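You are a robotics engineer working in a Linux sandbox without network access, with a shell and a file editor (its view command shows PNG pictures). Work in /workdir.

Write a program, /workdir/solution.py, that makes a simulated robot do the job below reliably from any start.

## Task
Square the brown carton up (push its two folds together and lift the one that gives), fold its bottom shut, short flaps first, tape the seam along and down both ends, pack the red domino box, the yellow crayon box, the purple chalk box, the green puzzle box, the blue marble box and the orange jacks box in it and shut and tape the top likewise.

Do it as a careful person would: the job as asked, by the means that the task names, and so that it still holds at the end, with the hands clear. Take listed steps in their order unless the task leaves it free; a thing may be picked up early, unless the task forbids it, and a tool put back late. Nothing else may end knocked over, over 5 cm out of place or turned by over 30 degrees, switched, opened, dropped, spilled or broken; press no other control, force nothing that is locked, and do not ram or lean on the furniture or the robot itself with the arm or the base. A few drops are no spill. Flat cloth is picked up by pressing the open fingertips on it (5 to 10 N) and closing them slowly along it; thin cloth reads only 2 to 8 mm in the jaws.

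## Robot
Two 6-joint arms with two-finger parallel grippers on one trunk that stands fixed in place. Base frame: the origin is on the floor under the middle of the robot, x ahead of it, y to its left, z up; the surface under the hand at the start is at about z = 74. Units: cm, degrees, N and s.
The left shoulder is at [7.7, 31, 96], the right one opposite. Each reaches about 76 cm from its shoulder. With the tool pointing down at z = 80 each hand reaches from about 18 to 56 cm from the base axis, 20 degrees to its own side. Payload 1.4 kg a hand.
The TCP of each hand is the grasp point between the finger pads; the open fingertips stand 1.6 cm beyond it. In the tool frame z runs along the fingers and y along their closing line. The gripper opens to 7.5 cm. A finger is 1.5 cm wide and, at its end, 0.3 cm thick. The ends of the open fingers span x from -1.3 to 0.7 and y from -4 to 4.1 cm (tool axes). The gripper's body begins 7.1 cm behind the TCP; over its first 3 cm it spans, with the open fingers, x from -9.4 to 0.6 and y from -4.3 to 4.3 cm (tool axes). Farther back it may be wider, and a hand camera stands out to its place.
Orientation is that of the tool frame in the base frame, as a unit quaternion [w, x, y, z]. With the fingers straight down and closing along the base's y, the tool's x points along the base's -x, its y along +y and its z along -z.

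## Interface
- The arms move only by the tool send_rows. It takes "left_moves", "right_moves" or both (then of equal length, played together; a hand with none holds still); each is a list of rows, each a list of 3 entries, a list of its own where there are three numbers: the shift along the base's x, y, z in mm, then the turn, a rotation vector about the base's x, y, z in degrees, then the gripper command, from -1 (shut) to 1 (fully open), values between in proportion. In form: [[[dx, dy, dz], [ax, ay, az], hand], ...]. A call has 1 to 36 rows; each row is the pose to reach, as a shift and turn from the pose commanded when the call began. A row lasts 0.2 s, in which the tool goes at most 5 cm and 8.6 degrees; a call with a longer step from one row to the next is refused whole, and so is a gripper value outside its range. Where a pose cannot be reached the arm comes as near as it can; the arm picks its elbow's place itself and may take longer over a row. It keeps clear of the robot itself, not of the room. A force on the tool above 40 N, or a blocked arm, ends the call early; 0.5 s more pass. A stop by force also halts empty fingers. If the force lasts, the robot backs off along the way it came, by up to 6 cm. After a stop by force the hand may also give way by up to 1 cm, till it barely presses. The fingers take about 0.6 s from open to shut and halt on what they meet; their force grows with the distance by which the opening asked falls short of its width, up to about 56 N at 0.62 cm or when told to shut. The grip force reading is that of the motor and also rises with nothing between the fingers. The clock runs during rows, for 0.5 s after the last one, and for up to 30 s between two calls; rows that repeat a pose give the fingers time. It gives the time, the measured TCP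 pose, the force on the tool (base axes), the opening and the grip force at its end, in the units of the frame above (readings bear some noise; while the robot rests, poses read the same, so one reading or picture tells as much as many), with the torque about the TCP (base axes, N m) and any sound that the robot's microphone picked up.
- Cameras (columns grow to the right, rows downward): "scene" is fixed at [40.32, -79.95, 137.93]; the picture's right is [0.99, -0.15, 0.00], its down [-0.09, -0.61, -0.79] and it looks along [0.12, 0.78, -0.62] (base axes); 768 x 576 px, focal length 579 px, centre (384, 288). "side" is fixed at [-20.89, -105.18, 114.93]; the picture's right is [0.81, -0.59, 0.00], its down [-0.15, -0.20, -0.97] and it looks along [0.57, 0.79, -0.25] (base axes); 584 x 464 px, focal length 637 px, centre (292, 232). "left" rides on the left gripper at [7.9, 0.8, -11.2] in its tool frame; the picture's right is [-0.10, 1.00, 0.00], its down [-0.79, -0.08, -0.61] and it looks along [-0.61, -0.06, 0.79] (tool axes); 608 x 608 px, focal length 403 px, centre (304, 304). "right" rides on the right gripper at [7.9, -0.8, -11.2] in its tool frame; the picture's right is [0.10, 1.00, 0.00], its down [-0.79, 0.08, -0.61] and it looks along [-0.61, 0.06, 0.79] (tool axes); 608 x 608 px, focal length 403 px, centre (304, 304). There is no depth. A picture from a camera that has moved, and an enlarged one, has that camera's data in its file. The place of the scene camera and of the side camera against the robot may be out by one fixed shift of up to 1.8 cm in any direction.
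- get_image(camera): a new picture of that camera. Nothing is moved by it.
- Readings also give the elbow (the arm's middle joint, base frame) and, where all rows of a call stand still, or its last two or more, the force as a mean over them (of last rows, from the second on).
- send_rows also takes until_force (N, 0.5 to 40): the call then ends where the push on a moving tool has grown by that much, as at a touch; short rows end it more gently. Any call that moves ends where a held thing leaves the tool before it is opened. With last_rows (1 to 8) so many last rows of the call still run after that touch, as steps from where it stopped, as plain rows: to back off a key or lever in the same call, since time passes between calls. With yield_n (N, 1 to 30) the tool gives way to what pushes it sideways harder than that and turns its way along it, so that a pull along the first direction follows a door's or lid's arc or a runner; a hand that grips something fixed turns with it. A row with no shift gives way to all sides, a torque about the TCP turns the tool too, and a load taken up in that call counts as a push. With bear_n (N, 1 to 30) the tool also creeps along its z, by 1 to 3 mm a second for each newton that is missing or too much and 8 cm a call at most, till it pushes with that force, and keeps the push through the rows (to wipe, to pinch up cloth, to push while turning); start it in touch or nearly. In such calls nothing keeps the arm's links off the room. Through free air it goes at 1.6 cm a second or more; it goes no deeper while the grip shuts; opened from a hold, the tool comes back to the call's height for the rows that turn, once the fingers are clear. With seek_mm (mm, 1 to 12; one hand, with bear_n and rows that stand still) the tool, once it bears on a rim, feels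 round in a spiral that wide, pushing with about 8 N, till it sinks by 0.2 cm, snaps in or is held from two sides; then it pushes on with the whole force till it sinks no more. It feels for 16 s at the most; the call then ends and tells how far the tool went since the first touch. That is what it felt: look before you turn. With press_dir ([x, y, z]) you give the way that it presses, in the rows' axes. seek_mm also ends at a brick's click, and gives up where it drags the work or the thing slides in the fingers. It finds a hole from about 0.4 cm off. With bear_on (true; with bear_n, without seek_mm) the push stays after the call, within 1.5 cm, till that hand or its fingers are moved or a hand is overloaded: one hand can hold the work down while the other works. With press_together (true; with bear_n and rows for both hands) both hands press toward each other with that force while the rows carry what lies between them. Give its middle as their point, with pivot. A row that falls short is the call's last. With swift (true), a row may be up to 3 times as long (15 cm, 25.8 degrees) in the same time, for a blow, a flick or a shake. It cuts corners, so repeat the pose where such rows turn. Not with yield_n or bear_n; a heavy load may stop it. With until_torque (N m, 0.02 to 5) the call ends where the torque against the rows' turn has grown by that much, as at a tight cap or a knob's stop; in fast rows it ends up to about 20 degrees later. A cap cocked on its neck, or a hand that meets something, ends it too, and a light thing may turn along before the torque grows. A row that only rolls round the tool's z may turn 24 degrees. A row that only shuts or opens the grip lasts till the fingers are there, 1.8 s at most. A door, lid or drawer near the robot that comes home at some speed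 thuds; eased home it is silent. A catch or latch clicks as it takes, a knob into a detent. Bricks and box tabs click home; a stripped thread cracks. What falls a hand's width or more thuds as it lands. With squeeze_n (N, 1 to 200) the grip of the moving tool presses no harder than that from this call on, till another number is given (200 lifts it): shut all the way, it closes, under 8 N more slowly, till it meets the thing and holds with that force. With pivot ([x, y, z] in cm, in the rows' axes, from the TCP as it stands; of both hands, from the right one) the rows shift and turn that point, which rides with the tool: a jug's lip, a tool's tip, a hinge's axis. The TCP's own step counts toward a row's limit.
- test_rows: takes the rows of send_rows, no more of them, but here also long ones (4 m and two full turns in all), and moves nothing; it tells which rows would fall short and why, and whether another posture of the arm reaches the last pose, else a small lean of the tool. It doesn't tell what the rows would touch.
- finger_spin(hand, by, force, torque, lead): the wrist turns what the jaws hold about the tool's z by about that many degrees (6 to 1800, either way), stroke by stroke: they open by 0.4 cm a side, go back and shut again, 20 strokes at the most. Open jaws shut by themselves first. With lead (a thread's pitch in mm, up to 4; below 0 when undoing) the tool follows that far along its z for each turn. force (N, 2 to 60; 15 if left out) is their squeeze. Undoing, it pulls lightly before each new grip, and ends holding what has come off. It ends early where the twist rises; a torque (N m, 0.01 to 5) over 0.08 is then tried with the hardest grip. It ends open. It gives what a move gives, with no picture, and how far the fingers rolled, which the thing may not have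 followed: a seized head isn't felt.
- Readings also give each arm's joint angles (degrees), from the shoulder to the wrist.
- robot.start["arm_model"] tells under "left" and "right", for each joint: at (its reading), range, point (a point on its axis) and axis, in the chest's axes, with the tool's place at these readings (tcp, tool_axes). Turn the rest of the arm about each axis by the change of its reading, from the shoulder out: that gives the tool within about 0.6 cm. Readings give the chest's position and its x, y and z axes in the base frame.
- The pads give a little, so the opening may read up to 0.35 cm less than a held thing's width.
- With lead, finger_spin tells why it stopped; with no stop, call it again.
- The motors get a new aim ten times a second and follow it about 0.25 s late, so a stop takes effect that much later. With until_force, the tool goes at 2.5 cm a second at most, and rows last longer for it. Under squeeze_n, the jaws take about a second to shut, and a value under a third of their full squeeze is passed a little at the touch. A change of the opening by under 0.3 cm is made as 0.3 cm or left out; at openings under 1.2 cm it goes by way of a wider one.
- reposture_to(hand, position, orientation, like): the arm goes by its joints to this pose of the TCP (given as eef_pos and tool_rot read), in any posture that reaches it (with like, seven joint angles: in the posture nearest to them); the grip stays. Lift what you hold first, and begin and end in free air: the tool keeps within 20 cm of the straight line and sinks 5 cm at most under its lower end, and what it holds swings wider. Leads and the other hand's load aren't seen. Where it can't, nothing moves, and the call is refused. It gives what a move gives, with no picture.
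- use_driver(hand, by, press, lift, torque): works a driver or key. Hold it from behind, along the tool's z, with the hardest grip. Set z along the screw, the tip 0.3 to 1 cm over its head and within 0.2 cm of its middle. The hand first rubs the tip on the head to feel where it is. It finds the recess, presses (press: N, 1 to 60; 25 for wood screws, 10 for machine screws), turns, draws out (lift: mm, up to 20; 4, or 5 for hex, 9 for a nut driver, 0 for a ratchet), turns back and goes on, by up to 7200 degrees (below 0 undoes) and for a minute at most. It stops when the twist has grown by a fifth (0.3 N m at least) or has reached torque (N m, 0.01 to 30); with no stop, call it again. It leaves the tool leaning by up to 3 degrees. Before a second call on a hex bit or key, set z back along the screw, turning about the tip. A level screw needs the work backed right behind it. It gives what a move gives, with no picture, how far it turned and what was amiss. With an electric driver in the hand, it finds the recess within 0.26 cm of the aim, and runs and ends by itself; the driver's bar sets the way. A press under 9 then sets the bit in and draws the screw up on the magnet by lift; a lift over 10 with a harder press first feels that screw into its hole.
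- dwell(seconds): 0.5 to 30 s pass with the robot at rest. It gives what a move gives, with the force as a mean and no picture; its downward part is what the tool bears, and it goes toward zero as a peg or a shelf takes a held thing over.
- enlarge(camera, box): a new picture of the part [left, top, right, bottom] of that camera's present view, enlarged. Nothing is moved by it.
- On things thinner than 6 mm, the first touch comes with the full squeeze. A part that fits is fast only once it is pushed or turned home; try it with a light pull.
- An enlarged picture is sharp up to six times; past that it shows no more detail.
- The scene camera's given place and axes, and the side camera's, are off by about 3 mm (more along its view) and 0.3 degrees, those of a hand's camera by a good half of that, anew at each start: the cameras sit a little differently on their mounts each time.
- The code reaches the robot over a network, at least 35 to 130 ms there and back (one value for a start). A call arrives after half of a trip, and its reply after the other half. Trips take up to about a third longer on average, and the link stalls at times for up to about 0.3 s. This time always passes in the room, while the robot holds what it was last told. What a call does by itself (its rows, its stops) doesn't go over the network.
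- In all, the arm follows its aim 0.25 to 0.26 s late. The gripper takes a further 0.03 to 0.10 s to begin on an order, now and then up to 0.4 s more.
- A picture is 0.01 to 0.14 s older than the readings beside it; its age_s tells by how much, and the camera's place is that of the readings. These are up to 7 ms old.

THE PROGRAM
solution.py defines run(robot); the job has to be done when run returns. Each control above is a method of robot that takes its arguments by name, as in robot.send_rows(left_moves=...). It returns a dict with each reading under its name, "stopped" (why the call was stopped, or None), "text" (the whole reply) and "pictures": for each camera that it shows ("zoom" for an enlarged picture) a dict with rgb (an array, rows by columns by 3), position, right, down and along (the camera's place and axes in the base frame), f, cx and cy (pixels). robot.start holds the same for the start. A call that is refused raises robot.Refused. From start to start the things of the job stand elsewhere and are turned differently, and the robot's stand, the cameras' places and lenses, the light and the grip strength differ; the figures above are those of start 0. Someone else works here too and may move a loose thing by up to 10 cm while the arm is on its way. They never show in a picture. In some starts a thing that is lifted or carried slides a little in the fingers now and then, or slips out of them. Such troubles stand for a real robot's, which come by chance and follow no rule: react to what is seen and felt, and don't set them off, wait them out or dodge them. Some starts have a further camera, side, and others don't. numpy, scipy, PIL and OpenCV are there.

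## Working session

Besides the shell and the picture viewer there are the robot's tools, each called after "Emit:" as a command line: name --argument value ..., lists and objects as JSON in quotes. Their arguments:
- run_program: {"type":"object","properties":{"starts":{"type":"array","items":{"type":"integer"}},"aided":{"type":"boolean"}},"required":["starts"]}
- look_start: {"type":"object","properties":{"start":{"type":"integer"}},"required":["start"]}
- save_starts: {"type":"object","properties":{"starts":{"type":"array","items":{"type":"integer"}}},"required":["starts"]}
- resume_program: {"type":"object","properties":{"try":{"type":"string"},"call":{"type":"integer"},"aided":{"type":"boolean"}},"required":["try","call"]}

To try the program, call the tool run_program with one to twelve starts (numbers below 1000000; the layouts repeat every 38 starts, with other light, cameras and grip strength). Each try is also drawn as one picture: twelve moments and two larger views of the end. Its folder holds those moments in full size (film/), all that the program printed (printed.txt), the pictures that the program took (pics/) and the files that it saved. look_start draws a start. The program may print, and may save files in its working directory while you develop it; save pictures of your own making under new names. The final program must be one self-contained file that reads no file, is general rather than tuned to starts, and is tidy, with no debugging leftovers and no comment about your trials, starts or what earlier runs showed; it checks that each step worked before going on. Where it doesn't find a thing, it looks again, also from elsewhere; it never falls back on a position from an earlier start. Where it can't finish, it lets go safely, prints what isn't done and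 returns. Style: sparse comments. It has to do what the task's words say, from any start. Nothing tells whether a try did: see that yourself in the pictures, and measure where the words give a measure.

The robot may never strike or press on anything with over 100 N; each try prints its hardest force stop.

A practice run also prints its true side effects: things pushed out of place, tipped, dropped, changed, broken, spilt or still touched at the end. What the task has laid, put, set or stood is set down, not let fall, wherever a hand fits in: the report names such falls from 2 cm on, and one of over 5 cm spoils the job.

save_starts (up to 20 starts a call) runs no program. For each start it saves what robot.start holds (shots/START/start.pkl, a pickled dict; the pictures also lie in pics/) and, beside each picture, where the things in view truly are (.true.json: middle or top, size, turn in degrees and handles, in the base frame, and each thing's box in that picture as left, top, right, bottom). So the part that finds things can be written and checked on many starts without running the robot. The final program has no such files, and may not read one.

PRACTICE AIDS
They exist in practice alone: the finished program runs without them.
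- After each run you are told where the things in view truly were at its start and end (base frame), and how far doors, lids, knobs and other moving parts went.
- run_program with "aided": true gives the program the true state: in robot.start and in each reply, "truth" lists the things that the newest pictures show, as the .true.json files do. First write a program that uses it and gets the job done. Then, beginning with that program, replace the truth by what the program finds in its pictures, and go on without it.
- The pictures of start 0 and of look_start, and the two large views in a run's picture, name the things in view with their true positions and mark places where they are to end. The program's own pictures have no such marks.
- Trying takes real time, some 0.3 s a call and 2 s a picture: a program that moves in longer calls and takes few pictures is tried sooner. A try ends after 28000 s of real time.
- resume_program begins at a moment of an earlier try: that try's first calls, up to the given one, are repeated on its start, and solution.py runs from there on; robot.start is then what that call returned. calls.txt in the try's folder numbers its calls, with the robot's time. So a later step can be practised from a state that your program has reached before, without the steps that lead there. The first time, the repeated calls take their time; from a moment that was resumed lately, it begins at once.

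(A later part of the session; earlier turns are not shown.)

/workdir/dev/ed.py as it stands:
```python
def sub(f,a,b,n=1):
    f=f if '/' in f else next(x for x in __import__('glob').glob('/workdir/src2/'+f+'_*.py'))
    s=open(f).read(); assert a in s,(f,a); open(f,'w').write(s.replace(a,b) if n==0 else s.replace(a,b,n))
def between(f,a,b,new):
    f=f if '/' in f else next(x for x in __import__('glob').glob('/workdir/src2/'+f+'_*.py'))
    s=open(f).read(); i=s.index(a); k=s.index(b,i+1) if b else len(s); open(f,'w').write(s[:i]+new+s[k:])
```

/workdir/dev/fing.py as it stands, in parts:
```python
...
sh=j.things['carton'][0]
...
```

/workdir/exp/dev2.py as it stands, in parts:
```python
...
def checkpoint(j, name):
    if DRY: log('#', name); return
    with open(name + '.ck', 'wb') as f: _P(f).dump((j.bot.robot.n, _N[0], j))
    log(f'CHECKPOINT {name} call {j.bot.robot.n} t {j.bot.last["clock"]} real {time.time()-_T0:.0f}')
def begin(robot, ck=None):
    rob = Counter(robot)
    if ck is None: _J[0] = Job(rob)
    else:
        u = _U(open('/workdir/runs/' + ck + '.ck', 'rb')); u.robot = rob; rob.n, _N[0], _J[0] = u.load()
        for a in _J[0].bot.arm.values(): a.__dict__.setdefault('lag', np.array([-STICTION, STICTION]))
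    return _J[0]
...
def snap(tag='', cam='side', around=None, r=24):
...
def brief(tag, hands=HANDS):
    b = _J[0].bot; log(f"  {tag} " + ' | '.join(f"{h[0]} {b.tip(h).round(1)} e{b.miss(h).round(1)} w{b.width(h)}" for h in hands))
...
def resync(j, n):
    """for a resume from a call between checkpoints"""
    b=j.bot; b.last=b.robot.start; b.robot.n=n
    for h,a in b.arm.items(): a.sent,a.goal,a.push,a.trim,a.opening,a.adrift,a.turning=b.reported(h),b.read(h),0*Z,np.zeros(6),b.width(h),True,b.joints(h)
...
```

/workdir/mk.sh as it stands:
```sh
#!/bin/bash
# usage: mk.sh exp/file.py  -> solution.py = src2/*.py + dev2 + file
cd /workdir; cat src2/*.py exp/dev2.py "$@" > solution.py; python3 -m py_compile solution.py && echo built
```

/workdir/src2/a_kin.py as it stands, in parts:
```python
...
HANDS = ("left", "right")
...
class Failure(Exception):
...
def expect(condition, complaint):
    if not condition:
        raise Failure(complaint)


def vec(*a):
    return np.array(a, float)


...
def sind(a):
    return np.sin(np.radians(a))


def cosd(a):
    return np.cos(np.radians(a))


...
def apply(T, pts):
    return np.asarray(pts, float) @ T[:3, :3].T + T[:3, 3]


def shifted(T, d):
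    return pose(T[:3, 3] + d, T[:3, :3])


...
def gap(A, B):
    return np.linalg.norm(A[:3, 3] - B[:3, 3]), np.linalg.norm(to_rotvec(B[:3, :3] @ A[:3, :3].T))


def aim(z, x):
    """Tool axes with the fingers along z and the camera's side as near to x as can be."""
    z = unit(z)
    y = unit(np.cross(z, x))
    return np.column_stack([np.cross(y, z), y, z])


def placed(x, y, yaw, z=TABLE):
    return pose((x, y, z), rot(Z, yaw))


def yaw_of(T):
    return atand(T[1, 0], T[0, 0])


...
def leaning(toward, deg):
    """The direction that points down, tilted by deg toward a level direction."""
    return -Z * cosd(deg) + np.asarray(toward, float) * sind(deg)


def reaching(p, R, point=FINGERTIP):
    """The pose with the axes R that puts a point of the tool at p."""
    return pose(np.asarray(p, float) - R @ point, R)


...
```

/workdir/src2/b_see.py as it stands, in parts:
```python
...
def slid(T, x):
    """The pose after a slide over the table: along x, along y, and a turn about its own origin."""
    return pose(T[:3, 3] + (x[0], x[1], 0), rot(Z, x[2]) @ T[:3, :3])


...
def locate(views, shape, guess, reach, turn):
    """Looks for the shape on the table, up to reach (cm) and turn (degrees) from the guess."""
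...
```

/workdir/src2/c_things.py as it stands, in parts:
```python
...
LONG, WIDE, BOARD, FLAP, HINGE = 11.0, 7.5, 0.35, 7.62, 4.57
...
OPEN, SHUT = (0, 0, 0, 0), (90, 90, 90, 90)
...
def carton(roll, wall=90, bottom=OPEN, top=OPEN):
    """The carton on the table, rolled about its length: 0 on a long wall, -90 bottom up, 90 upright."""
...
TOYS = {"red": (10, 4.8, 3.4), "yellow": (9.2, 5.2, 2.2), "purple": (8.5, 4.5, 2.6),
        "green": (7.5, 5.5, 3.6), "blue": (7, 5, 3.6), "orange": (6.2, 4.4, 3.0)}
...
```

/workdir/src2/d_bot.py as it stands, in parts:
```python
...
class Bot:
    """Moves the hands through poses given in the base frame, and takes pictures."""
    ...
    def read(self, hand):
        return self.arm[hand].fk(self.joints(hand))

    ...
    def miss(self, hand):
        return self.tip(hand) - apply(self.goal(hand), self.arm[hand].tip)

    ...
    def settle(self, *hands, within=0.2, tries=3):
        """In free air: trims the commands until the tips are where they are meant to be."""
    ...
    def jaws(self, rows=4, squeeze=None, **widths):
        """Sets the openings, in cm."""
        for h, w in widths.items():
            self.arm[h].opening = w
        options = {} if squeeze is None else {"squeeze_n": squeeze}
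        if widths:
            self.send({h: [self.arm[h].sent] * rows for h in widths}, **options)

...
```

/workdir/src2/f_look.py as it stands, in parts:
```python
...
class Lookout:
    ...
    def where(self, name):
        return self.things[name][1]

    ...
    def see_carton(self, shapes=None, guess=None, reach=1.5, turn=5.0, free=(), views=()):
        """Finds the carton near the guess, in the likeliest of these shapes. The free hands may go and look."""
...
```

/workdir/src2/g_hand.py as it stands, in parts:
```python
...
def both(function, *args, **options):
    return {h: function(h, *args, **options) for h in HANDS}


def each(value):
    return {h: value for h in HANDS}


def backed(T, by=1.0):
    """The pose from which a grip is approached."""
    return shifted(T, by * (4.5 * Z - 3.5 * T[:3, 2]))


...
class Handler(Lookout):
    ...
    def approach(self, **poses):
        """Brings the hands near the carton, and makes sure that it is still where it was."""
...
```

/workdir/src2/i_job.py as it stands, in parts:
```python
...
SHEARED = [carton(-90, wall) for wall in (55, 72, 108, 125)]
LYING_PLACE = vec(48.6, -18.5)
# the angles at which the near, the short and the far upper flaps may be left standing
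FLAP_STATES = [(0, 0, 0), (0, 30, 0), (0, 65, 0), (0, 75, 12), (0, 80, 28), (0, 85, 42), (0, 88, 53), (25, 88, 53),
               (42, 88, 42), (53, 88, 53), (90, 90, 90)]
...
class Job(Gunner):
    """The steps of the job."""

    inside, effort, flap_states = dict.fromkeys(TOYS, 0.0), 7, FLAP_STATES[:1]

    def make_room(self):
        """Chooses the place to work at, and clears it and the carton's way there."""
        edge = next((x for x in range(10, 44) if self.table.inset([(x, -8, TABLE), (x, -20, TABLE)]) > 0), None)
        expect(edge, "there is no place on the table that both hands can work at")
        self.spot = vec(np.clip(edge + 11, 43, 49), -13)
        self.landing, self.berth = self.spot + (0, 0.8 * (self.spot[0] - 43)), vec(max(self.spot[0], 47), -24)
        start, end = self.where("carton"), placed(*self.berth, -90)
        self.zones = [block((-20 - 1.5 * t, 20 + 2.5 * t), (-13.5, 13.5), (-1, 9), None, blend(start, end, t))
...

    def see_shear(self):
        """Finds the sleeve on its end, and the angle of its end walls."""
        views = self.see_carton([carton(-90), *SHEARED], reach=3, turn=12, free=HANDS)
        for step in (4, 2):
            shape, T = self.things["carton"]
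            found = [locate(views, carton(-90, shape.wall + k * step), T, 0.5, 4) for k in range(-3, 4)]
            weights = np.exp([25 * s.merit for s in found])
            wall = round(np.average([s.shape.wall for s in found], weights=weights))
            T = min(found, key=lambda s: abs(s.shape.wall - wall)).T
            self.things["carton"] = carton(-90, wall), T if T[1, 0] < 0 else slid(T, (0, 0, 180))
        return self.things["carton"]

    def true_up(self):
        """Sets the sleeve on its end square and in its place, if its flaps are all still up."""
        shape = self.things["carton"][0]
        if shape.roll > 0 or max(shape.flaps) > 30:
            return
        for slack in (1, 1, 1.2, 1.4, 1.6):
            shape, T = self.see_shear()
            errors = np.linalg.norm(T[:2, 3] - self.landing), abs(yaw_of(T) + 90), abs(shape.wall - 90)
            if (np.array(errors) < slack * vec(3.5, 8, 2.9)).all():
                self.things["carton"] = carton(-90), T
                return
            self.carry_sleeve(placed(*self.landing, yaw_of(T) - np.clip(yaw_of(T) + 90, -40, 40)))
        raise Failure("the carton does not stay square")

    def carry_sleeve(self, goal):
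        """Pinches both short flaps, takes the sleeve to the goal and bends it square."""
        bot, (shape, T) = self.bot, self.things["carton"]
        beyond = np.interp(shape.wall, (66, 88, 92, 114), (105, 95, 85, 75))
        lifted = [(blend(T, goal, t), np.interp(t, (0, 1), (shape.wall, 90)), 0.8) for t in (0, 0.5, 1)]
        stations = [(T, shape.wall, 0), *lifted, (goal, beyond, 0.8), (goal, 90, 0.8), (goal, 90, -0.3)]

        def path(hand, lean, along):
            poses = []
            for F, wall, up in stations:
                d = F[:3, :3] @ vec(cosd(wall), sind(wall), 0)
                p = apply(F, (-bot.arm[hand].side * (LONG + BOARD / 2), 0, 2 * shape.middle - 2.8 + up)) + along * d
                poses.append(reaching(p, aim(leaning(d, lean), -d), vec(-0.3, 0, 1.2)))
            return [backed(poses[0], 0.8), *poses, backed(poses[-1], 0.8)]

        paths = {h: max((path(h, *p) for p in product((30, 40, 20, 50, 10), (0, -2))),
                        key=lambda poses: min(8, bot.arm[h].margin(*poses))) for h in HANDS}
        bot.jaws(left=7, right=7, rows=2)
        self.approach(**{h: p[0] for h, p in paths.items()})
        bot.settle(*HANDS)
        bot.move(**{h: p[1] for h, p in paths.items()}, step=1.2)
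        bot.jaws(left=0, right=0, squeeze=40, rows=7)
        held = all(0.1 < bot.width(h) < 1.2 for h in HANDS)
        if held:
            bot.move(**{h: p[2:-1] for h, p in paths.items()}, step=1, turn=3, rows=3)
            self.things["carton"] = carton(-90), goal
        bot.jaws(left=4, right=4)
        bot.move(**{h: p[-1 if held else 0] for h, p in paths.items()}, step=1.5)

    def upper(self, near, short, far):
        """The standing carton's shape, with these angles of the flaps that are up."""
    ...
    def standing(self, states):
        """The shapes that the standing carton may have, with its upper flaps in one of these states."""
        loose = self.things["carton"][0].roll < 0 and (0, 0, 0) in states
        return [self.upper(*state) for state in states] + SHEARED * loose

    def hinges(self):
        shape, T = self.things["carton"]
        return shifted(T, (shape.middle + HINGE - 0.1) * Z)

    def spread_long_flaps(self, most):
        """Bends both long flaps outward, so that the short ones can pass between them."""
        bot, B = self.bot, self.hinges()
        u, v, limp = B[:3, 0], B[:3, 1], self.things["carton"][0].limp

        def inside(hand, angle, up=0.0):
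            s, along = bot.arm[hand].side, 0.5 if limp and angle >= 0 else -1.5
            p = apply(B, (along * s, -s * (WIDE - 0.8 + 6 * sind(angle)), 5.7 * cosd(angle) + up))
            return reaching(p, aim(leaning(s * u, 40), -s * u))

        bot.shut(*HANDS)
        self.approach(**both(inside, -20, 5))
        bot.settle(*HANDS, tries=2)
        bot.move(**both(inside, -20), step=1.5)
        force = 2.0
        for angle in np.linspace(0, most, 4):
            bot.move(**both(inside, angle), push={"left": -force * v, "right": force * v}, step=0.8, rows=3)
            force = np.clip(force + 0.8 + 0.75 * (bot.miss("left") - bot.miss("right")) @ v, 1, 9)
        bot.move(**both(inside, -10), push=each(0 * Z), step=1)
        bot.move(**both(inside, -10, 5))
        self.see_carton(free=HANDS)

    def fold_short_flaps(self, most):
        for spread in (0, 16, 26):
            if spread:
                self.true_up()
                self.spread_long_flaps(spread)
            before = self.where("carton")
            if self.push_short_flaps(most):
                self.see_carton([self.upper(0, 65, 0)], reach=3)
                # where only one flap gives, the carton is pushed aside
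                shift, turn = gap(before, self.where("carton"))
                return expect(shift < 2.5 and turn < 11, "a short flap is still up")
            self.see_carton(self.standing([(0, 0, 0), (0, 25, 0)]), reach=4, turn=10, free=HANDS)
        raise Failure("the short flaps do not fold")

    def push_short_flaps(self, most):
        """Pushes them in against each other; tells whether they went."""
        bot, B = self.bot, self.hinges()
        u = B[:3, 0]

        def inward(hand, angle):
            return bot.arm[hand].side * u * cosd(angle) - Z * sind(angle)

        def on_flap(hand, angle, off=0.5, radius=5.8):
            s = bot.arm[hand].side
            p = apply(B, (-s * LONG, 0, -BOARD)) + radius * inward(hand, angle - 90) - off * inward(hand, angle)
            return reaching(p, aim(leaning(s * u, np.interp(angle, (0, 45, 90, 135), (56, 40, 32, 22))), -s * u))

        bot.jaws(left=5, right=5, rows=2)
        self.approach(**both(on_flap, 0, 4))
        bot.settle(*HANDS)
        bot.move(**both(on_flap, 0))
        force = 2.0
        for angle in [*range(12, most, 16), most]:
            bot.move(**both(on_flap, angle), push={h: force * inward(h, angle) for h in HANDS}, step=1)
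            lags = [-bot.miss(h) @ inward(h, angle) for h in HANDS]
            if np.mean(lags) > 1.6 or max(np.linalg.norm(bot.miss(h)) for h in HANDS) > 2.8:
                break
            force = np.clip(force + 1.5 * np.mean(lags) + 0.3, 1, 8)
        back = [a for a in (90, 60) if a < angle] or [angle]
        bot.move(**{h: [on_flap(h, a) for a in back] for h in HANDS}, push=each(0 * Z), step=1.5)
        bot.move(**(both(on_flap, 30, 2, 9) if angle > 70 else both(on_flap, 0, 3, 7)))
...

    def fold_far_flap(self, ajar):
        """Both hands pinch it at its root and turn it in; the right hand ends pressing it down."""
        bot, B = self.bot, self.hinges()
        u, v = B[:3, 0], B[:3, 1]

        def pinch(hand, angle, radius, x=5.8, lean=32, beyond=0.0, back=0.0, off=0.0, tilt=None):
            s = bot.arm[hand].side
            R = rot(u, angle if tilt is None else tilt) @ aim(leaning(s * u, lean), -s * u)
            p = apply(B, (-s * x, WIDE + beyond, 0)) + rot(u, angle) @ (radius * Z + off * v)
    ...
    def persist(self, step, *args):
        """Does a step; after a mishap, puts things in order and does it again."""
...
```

```bash
cd /workdir && sed -n 1,52p src2/c_things.py && sed -n '/def see_carton/,/return views/p' src2/f_look.py && sed -n '/def approach/,/def slide/p' src2/g_hand.py | head -42 && sed -n '/def slide/,$p' src2/g_hand.py; grep -n "push_short\|fold_short" runs/143_start96/trace.txt | head -14 | cut -c1-200
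```

```text
# ---------------------------------------------------------------- the things

LONG, WIDE, BOARD, FLAP, HINGE = 11.0, 7.5, 0.35, 7.62, 4.57


def panels(wall, bottom, top, frame):
    """The carton's boards. In the frame, at its middle, x runs along the long walls and y to its top."""
    lean, parts = WIDE * vec(cosd(wall), 0, sind(wall)), []
    folds = [-LONG * X - lean, LONG * X - lean, LONG * X + lean, -LONG * X + lean]
    for i in range(4):
        a, b = folds[i], folds[(i + 1) % 4]
        half, hinge = np.linalg.norm(b - a) / 2, HINGE - BOARD * (i % 2)
        T = frame @ pose((a + b) / 2, np.column_stack([unit(b - a), Y, np.cross(unit(b - a), Y)]))
        parts.append(block((-half, half), (-hinge, hinge), (-BOARD, 0), "card", T))
        for end, angle in ((-1, bottom[i]), (1, top[i])):
            if angle is not None:
                F = T @ pose((0, end * hinge, -BOARD / 2), rot(X, end * angle))
                parts.append(block((0.25 - half, half - 0.25), (0, end * FLAP), (-BOARD / 2, BOARD / 2), "card", F))
    return parts


OPEN, SHUT = (0, 0, 0, 0), (90, 90, 90, 90)


@lru_cache(maxsize=None)
def carton(roll, wall=90, bottom=OPEN, top=OPEN):
    """The carton on the table, rolled about its length: 0 on a long wall, -90 bottom up, 90 upright."""
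    frame = pose(R=rot(X, roll))
    low = min(part.corners[:, 2].min() for part in panels(wall, bottom, top, frame))
    shape = Shape(panels(wall, bottom, top, shifted(frame, -low * Z)), 1.0)
    shape.middle, shape.roll, shape.wall, shape.flaps, shape.limp = -low, roll, wall, (0, 0, 0), max(bottom) < 45
    return shape


TOYS = {"red": (10, 4.8, 3.4), "yellow": (9.2, 5.2, 2.2), "purple": (8.5, 4.5, 2.6),
        "green": (7.5, 5.5, 3.6), "blue": (7, 5, 3.6), "orange": (6.2, 4.4, 3.0)}


@lru_cache(maxsize=None)
def toy(colour, size):
    shape = Shape([block((-size[0] / 2, size[0] / 2), (-size[1] / 2, size[1] / 2), (0, size[2]), colour)], 0.6)
    shape.size = size
    return shape


def toy_sides(colour):
    """The toy lying flat, on its side and on its end."""
    a, b, c = TOYS[colour]
    return [toy(colour, size) for size in ((a, b, c), (a, c, b), (b, c, a))]

    def see_carton(self, shapes=None, guess=None, reach=1.5, turn=5.0, free=(), views=()):
        """Finds the carton near the guess, in the likeliest of these shapes. The free hands may go and look."""
        bot = self.bot
        shapes, guess = shapes or [self.things["carton"][0]], self.where("carton") if guess is None else guess
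        middle = guess[:3, 3] + shapes[0].middle * Z
        bot.stand_back(apply(guess, shapes[0].corners[::3]), free)
        views = [bot.view("scene", middle, 21 + reach), *views]

        def best(reach, turn):
            return max((locate(views, shape, guess, reach, turn) for shape in shapes), key=lambda s: s.merit)

        seen = best(reach, turn)
        if not seen.sure or seen.share < 0.8 or seen.doubt > 0.15:
            idle = [h for h in bot.idle() if all(v.camera != h for v in views)]
            views += filter(None, (self.glance(h, middle, 40) if h in free else bot.view(h) for h in idle))
            seen = best(reach, turn)
        if not seen.fair or seen.merit < 0.8:
            views[0] = bot.view("scene", middle, 36)
            near, far = best(reach, turn), best(14, 60)
            if far.fair and (not seen.fair or far.merit > near.merit + 0.1):
                seen = far
        expect(seen.fair, "the carton is not to be seen as it should be")
        self.things["carton"] = seen.shape, seen.T
        return views
    def approach(self, **poses):
        """Brings the hands near the carton, and makes sure that it is still where it was."""
        self.bot.make_way(*next(iter(poses.items())))
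        for hand, T in poses.items():
            self.bot.travel(hand, T)
        shape, T = self.things["carton"]
        views = [self.bot.view("scene", T[:3, 3] + shape.middle * Z, 28)] + [self.bot.view(h) for h in poses]
        near, far = locate(views, shape, T, 1, 4), locate(views, shape, T, 10, 12)
        if far.fair and far.merit > near.merit - 0.05:
            if gap(T, far.T)[0] > 1.6 or gap(T, far.T)[1] > 5:
                self.things["carton"] = shape, far.T
                raise Moved("the carton has moved")

    def lay_out(self, place):
        """Drags the flat carton to a place, with its length across the robot."""
        for _ in range(8):
            T = self.where("carton")
            turn = wrap(-90 - yaw_of(T))
            if np.linalg.norm(T[:2, 3] - place) < 2 and abs(turn) < 5:
                return
            frames = [blend(T, placed(*place, yaw_of(T) + np.clip(turn, -65, 65)), t) for t in np.linspace(0, 1, 7)]
            for bearing, ahead in ((125, 0), (100, 0), (145, 0), (100, 5), (90, 8)):
                way, off = frames[3][:3, :3].T @ rot(Z, bearing) @ X, ahead * T[0, :3] + 0.9 * Z
                paths = {h: self.poking(h, [apply(F, r * way + off) for F in frames], ["carton"])
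                         for h, r in (("left", 10), ("right", -8.5))}
                if all(paths.values()):
                    break
            expect(all(paths.values()), "the hands cannot reach the carton")
            self.bot.shut(*HANDS)
            self.approach(**{h: shifted(path[0], 4.5 * Z) for h, path in paths.items()})
            self.drag(paths, 3.5)
            self.things["carton"] = FLAT, frames[-1]
            self.see_carton(reach=3, turn=12, free=HANDS)
        raise Failure("the carton does not slide")

    def fingering(self, hand, frames, normal, half, height):
        """The hand's poses, one for each frame of the carton, with a fingertip on the middle of this face."""
        arm, top = self.bot.arm[hand], self.things["carton"][0].corners[:, 2].max()
        pts = outline(0.0) - FINGERTIP
        far = np.linalg.norm(pts, axis=1)
        middle = blend(frames[0], frames[-1], 0.5)
        choices = []
    def slide(self, place, half_turn=False, within=(1.5, 4.0)):
        """Slides the carton to a place, with its length across the robot."""
        shape, T = self.things["carton"]
        turn = (120 - yaw_of(T)) % 360 - 30 if half_turn else wrap(-90 - yaw_of(T), 180)
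        for count in range(10):
            T = self.where("carton")
            slack = 1 + 0.4 * np.clip(count - 3 * half_turn, 0, 3)
            if np.linalg.norm(T[:2, 3] - place) < slack * within[0] and abs(turn) < slack * within[1]:
                self.things["carton"] = shape, T if T[1, 0] < 0 else slid(T, (0, 0, 180))
                return
            strokes = []
            for normal, most in product((X, -X, Y, -Y)[:4 if shape.roll % 180 else 2], (46, 32, 18)):
                bearing = wrap(yaw_of(T) + atand(normal[1], normal[0]) - 90)
                step = np.clip(bearing + turn, -most, most) - bearing
                if abs(bearing) < 62 and (abs(turn - step) < max(abs(turn) - 8, 0.1) or abs(turn) < within[1]):
                    strokes.append((abs(turn - step) + abs(bearing) / 10, normal, step))
            strokes.sort(key=lambda s: s[0])
            goals = [(n, placed(*(T[:2, 3] + t * (place - T[:2, 3])), yaw_of(T) + step))
                     for t in (1, 0.5) for _, n, step in strokes]
            expect(any(self.clamp(*g) for g in goals), "the hands cannot reach round the carton")
            turn -= wrap(yaw_of(self.where("carton")) - yaw_of(T))
        raise Failure("the carton does not slide")
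165:258 push_short_flaps:2272>jaws:864 l [ 31.4  16.2 100.6] e[ 0.4  0.1 -0. ] r1 w4.99 r [ 23.  -20.6 100.4] e[-0.1  0.1 -0.1] r1 w5.02
168:266 push_short_flaps:2274>settle:838 l [43.4  2.2 96. ] e[ 0.  -0.1 -0.1] r0 w4.99 r [ 43.4 -27.8  95.9] e[-0.1 -0.1 -0.2] r0 w5.02
169:267 push_short_flaps:2274>settle:838 r [ 43.7 -27.7  96. ] e[ 0.2 -0.  -0.1] r0 w5.02
170:268 push_short_flaps:2274>settle:838 l [43.6  2.4 96.1] e[0.2 0.1 0. ] r0 w4.99 r [ 43.4 -27.6  96.1] e[-0.1  0.1 -0. ] r1 w5.02
171:269 fold_short_flaps:2251>push_short_flaps:2275 l [43.3 -1.1 96.2] e[-0.2  0.1  0.1] r1 w4.99 r [ 43.7 -24.2  95.8] e[ 0.2 -0.  -0.3] r1 w5.02
172:270 fold_short_flaps:2251>push_short_flaps:2278 l [43.7 -2.3 96.5] e[0.3 0.1 0.4] r1 w4.99 p[ 0. -2. -0.] r [ 43.7 -23.2  95.4] e[ 0.2 -0.3 -0.7] r0 w5.02 p[-0.  2. -0.]
173:271 fold_short_flaps:2251>push_short_flaps:2278 l [43.6 -3.7 95.8] e[0.2 0.3 0.2] r0 w4.99 p[ 0. -2. -1.] r [ 43.7 -21.9  94.9] e[ 0.2 -0.5 -0.8] r1 w5.02 p[-0.  2. -1.]
174:272 fold_short_flaps:2251>push_short_flaps:2278 l [43.5 -4.4 94.7] e[ 0.1  1.  -0.1] r1 w4.99 p[ 0. -2. -2.] r [ 43.7 -21.5  93.6] e[ 0.3 -1.5 -1.2] r3 w5.02 p[-0.  2. -2.]
175:273 fold_short_flaps:2251>push_short_flaps:2278 l [43.7 -4.5 93.6] e[ 0.2  1.9 -0.1] r3 w4.99 p[ 0. -2. -3.] r [ 43.3 -21.2  91.9] e[-0.2 -2.3 -1.7] r5 w5.02 p[-0.  2. -3.]
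176:274 fold_short_flaps:2251>push_short_flaps:2284 l [43.7 -4.5 93.7] e[0.3 2.  0. ] r3 w4.99 r [ 43.4 -21.4  92. ] e[-0.1 -2.5 -1.6] r6 w5.02
177:275 fold_short_flaps:2251>push_short_flaps:2285 l [43.5  1.5 97. ] e[ 0.1  0.2 -0.3] r1 w4.99 r [ 43.6 -26.7  96.7] e[ 0.2 -0.  -0.6] r1 w5.02
228:377 fold_short_flaps:2249>spread_long_flaps:2236 l [39.5 -9.8 95.5] e[ 0.  -0.  -0.5] r1 w0.0 r [ 49.2 -11.8  95.2] e[ 0.2  0.2 -0.8] r1 w0.0
229:379 fold_short_flaps:2249>spread_long_flaps:2239 l [ 37.2 -12.2  96.1] e[-0.4 -0.2 -0.2] r1 w0.0 p[-2. -0. -0.] r [51.9 -9.6 96.8] e[1.  0.2 0.5] r2 w0.0 p[2. 0. 0.]
230:381 fold_short_flaps:2249>spread_long_flaps:2239 l [ 37.1 -12.2  96. ] e[ 0.  -0.2 -0.4] r1 w0.0 p[-2. -0. -0.] r [52.5 -9.4 97. ] e[1.1 0.3 0.6] r3 w0.0 p[2. 0. 0.]
```

```bash
cd /workdir && python3 - <<'E'
exec(open('/workdir/dev/ed.py').read())
sub('c','''    shape.middle, shape.roll, shape.wall, shape.flaps, shape.limp = -low, roll, wall, (0, 0, 0), max(bottom) < 45
''','''    shape.middle, shape.roll, shape.wall, shape.flaps = -low, roll, wall, (0, 0, 0)
    shape.bottom, shape.limp = bottom, max(bottom) < 45
''')
sub('i','''LYING_PLACE =''','''UNEVEN = [carton(-90, 90, (0, a, 0, b)) for a, b in product((0, 30, 65), repeat=2) if a != b or a == 30]
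LYING_PLACE =''')
sub('i','''    inside, effort, flap_states = dict.fromkeys(TOYS, 0.0), 7, FLAP_STATES[:1]
''','''    inside, effort, flap_states, uneven = dict.fromkeys(TOYS, 0.0), 7, FLAP_STATES[:1], False
''')
between('i','    def see_shear(self):','    def carry_sleeve','''    def see_shear(self):
        """Finds the sleeve on its end, and the angle of its end walls."""
        views = self.see_carton(self.standing([(0, 0, 0)]), reach=3, turn=12, free=HANDS)
        for step in (4, 2):
            shape, T = self.things["carton"]
            found = [locate(views, carton(-90, shape.wall + k * step, shape.bottom), T, 0.5, 4) for k in range(-3, 4)]
            weights = np.exp([25 * s.merit for s in found])
            wall = round(np.average([s.shape.wall for s in found], weights=weights))
            T = min(found, key=lambda s: abs(s.shape.wall - wall)).T
            k = 2 * int(T[1, 0] > 0)
            self.things["carton"] = carton(-90, wall, shape.bottom[k:] + shape.bottom[:k]), slid(T, (0, 0, 90 * k))
        return self.things["carton"]

    def true_up(self):
        """Sets the sleeve on its end square and in its place, if its flaps are all still up."""
        if not self.things["carton"][0].limp:
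            return
        for slack in (1, 1, 1.2, 1.4, 1.6):
            shape, T = self.see_shear()
            errors = np.linalg.norm(T[:2, 3] - self.landing), abs(yaw_of(T) + 90), abs(shape.wall - 90)
            if not shape.limp or (np.array(errors) < slack * vec(3.5, 8, 2.9)).all():
                self.things["carton"] = carton(-90, 90, shape.bottom), T
                return
            self.carry_sleeve(placed(*self.landing, yaw_of(T) - np.clip(yaw_of(T) + 90, -40, 40)))
        raise Failure("the carton does not stay square")

''')
sub('i','''            return [backed(poses[0], 0.8), *poses, backed(poses[-1], 0.8)]
''','''            wide = shifted(poses[0], 1.8 * self.uneven * bot.arm[hand].side * T[:3, 0])
            return [backed(wide, 0.8), wide, *poses, backed(poses[-1], 0.8)]
''')
sub('i','''        bot.move(**{h: p[1] for h, p in paths.items()}, step=1.2)
        bot.jaws(left=0, right=0, squeeze=40''','''        bot.move(**{h: p[1:3] for h, p in paths.items()}, step=1.2)
        bot.jaws(left=0, right=0, squeeze=40''')
sub('i','''bot.move(**{h: p[2:-1] for h, p in paths.items()}''','''bot.move(**{h: p[3:-1] for h, p in paths.items()}''')
sub('i','''for state in states] + SHEARED * loose''','''for state in states] + (SHEARED + UNEVEN * self.uneven) * loose''')
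sub('i','''        u, v, limp = B[:3, 0], B[:3, 1], self.things["carton"][0].limp
''','''        u, v, limp = B[:3, 0], B[:3, 1], self.things["carton"][0].roll < 0
''')
sub('i','0.5 if limp and angle >= 0','2.0 if limp and angle >= 0')
between('i','    def fold_short_flaps(self','    def fold_far_flap','''    def fold_short_flaps(self, most):
        for spread in (0, 16, 26):
            if spread:
                self.true_up()
                self.spread_long_flaps(spread)
            # the empty sleeve slides away from the stiffer flap, so after a miss they are pushed in singly
            turns = [[h] for h in HANDS] if self.uneven else [HANDS]
            before, self.uneven = self.where("carton"), self.things["carton"][0].roll < 0
            if all(self.push_short_flaps(most, pushing) for pushing in turns):
                self.see_carton([self.upper(0, 65, 0)], reach=3)
                shift, turn = gap(before, self.where("carton"))
                expect(shift < 2.5 and turn < 11, "a short flap is still up")
                self.uneven = False
                return
            self.see_carton(self.standing([(0, 0, 0), (0, 25, 0)]), reach=4, turn=10, free=HANDS)
        raise Failure("the short flaps do not fold")

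    def push_short_flaps(self, most, pushing):
        """A hand that doesn't push its flap in braces its end wall. Tells whether the flaps went."""
        bot, B = self.bot, self.hinges()
        u = B[:3, 0]

        def inward(hand, angle):
            angle *= hand in pushing
            return bot.arm[hand].side * u * cosd(angle) - Z * sind(angle)

        def on_flap(hand, angle, off=0.5, radius=None):
            s, angle = bot.arm[hand].side, angle * (hand in pushing)
            out = (radius or (5.8 if hand in pushing else -2)) * (s * u * sind(angle) + Z * cosd(angle))
            p = apply(B, (-s * LONG, 0, -BOARD)) + out - off * inward(hand, angle)
            return reaching(p, aim(leaning(s * u, np.interp(angle, (0, 45, 90, 135), (56, 40, 32, 22))), -s * u))

        bot.jaws(left=5, right=5, rows=2)
        self.approach(**both(on_flap, 0, 4))
        bot.settle(*HANDS)
        bot.move(**both(on_flap, 0))
        force = 2.0
        for angle in [*range(12, most, 16), most]:
            bot.move(**both(on_flap, angle), push={h: force * inward(h, angle) for h in HANDS}, step=1)
            lags = [-bot.miss(h) @ inward(h, angle) for h in HANDS]
            if np.mean(lags) > 1.6 or max(np.linalg.norm(bot.miss(h)) for h in HANDS) > 2.8:
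                break
            force = np.clip(force + 1.5 * np.mean(lags) + 0.3, 1, 8)
        back = [a for a in (90, 60) if a < angle] or [angle]
        bot.move(**{h: [on_flap(h, a, 0.5 if h in pushing else 2) for a in back] for h in HANDS}, push=each(0 * Z),
                 step=1.5)
        bot.move(**(both(on_flap, 30, 2, 9) if angle > 70 else both(on_flap, 0, 3, 7)))
        return angle > 100

''')
E
cat >> exp/dev2.py <<'E'
_up2=upgrade
def upgrade(j):
    _up2(j); sh=j.things['carton'][0]; n,s,f=sh.flaps; sh.__dict__.setdefault('bottom',(n,s,f,s) if -180<sh.roll<=0 else SHUT); return j
E
cat > exp/un.py <<'E'
def main(robot):
    j=upgrade(begin(robot,'143_start96/stand')); resync(j,275); b=j.bot
    j.uneven=True; j.flap_states=FLAP_STATES[:3]
    j.see_carton(j.standing([(0, 0, 0), (0, 25, 0)]), reach=4, turn=10, free=HANDS)
    old=Bot.move
    def move(self,*a,**o):
        old(self,*a,**o)
        n=sys._getframe(1).f_code.co_name
        if n in ('push_short_flaps','spread_long_flaps','carry_sleeve'): snap(n[:5],cam='scene',r=20); brief('    ')
    Bot.move=move
    j.persist(j.fold_and_tape); checkpoint(j,'half')
E
./mk.sh exp/un.py; awk 'length>120' src2/*.py
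```

```text
built
```

Emit:
resume_program --try "143_start96" --call 275 --aided true

```text
start 96: the program ran to its end; ended at 1218 s after 550 calls; force stops 0; side effects: none; picture: runs/145_start96/film.png
truly, at the start (base frame, cm): brown carton middle [42.0, -14.9, 74.2], turned -32.0 degrees; red domino box middle [63.9, 12.6, 75.7], turned 111.0 degrees; brown carton inside top [39.9, -18.3, 81.8], turned -32.0 degrees; yellow crayon box middle [34.0, 7.2, 75.1], turned -60.0 degrees; purple chalk box middle [52.7, 3.3, 75.3], turned 135.0 degrees; green puzzle box middle [51.4, 15.1, 75.8], turned 90.0 degrees; blue marble box middle [31.6, 20.2, 75.8], turned -82.0 degrees; orange jacks box middle [51.4, 26.1, 75.5], turned 147.0 degrees; brown carton left bottom flap middle [34.8, -19.9, 74.8], turned to 0.0 degrees (shut 90.0, open 0.0); brown carton front bottom flap middle [37.6, -22.1, 74.2], turned to 0.0 degrees (shut 90.0, open 0.0); brown carton left wall middle [39.0, -13.1, 74.8], turned to 2.0 degrees (shut 90.0, open 0.0); brown carton left top flap middle [43.2, -6.3, 74.8], turned to 0.0 degrees (shut 90.0, open 0.0); brown carton front top flap middle [46.4, -7.8, 74.2], turned to 0.0 degrees (shut 90.0, open 0.0); brown carton back bottom flap middle [50.4, -29.9, 75.1], turned to 0.0 degrees (shut 90.0, open 0.0); pink gift tray middle [45.0, 62.8, 76.5], turned -90.0 degrees; brown carton back wall middle [54.8, -22.8, 75.1], turned to 178.0 degrees (shut 90.0, open 0.0)
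truly, at the end (base frame, cm): brown carton middle [36.6, -12.9, 86.1], turned -93.0 degrees; red domino box middle [63.9, 12.6, 75.7], turned 111.0 degrees; brown carton inside top [44.2, -13.3, 90.1], turned -93.0 degrees; yellow crayon box middle [30.5, 31.6, 75.1], turned 20.0 degrees; purple chalk box middle [39.8, 11.1, 75.3], turned -160.0 degrees; green puzzle box middle [51.4, 15.1, 75.8], turned 90.0 degrees; blue marble box middle [31.6, 20.2, 75.8], turned -82.0 degrees; orange jacks box middle [51.4, 26.1, 75.5], turned 147.0 degrees; brown carton left wall middle [44.8, -2.1, 86.1], turned to 90.2 degrees (shut 90.0, open 0.0); brown carton left bottom flap middle [44.6, -5.9, 90.3], turned to 90.0 degrees (shut 90.0, open 0.0); brown carton front bottom flap middle [40.4, -13.1, 90.7], turned to 90.3 degrees (shut 90.0, open 0.0); brown carton left top flap middle [44.8, -2.1, 78.1], turned to 0.0 degrees (shut 90.0, open 0.0); brown carton back bottom flap middle [48.1, -13.4, 90.7], turned to 90.3 degrees (shut 90.0, open 0.0); brown carton front top flap middle [36.6, -12.9, 77.8], turned to 0.1 degrees (shut 90.0, open 0.0); brown carton back wall middle [51.9, -13.6, 86.1], turned to 89.8 degrees (shut 90.0, open 0.0); brown carton right bottom flap middle [43.9, -20.6, 90.3], turned to 90.0 degrees (shut 90.0, open 0.0)
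truly, parts that move: brown carton left bottom flap turns from 90 (shut) to 0 (open) degrees: 0 at the start, 0 to 110.9 on the way, 90 at the end; brown carton front bottom flap turns from 90 (shut) to 0 (open) degrees: 0 at the start, -4.3 to 90.3 on the way, 90.3 at the end; brown carton left wall turns from 90 (shut) to 0 (open) degrees: 2 at the start, 2 to 135 on the way, 90.2 at the end; brown carton left top flap turns from 90 (shut) to 0 (open) degrees: 0 at the start, 0 to 0 on the way, 0 at the end; brown carton front top flap turns from 90 (shut) to 0 (open) degrees: 0 at the start, 0 to 1.3 on the way, 0.1 at the end; brown carton back bottom flap turns from 90 (shut) to 0 (open) degrees: 0 at the start, -2 to 90.3 on the way, 90.3 at the end; brown carton back wall turns from 90 (shut) to 0 (open) degrees: 178 at the start, 45 to 178 on the way, 89.8 at the end; brown carton back top flap turns from 90 (shut) to 0 (open) degrees: 0 at the start, -1.4 to 15.2 on the way, 14.4 at the end
```

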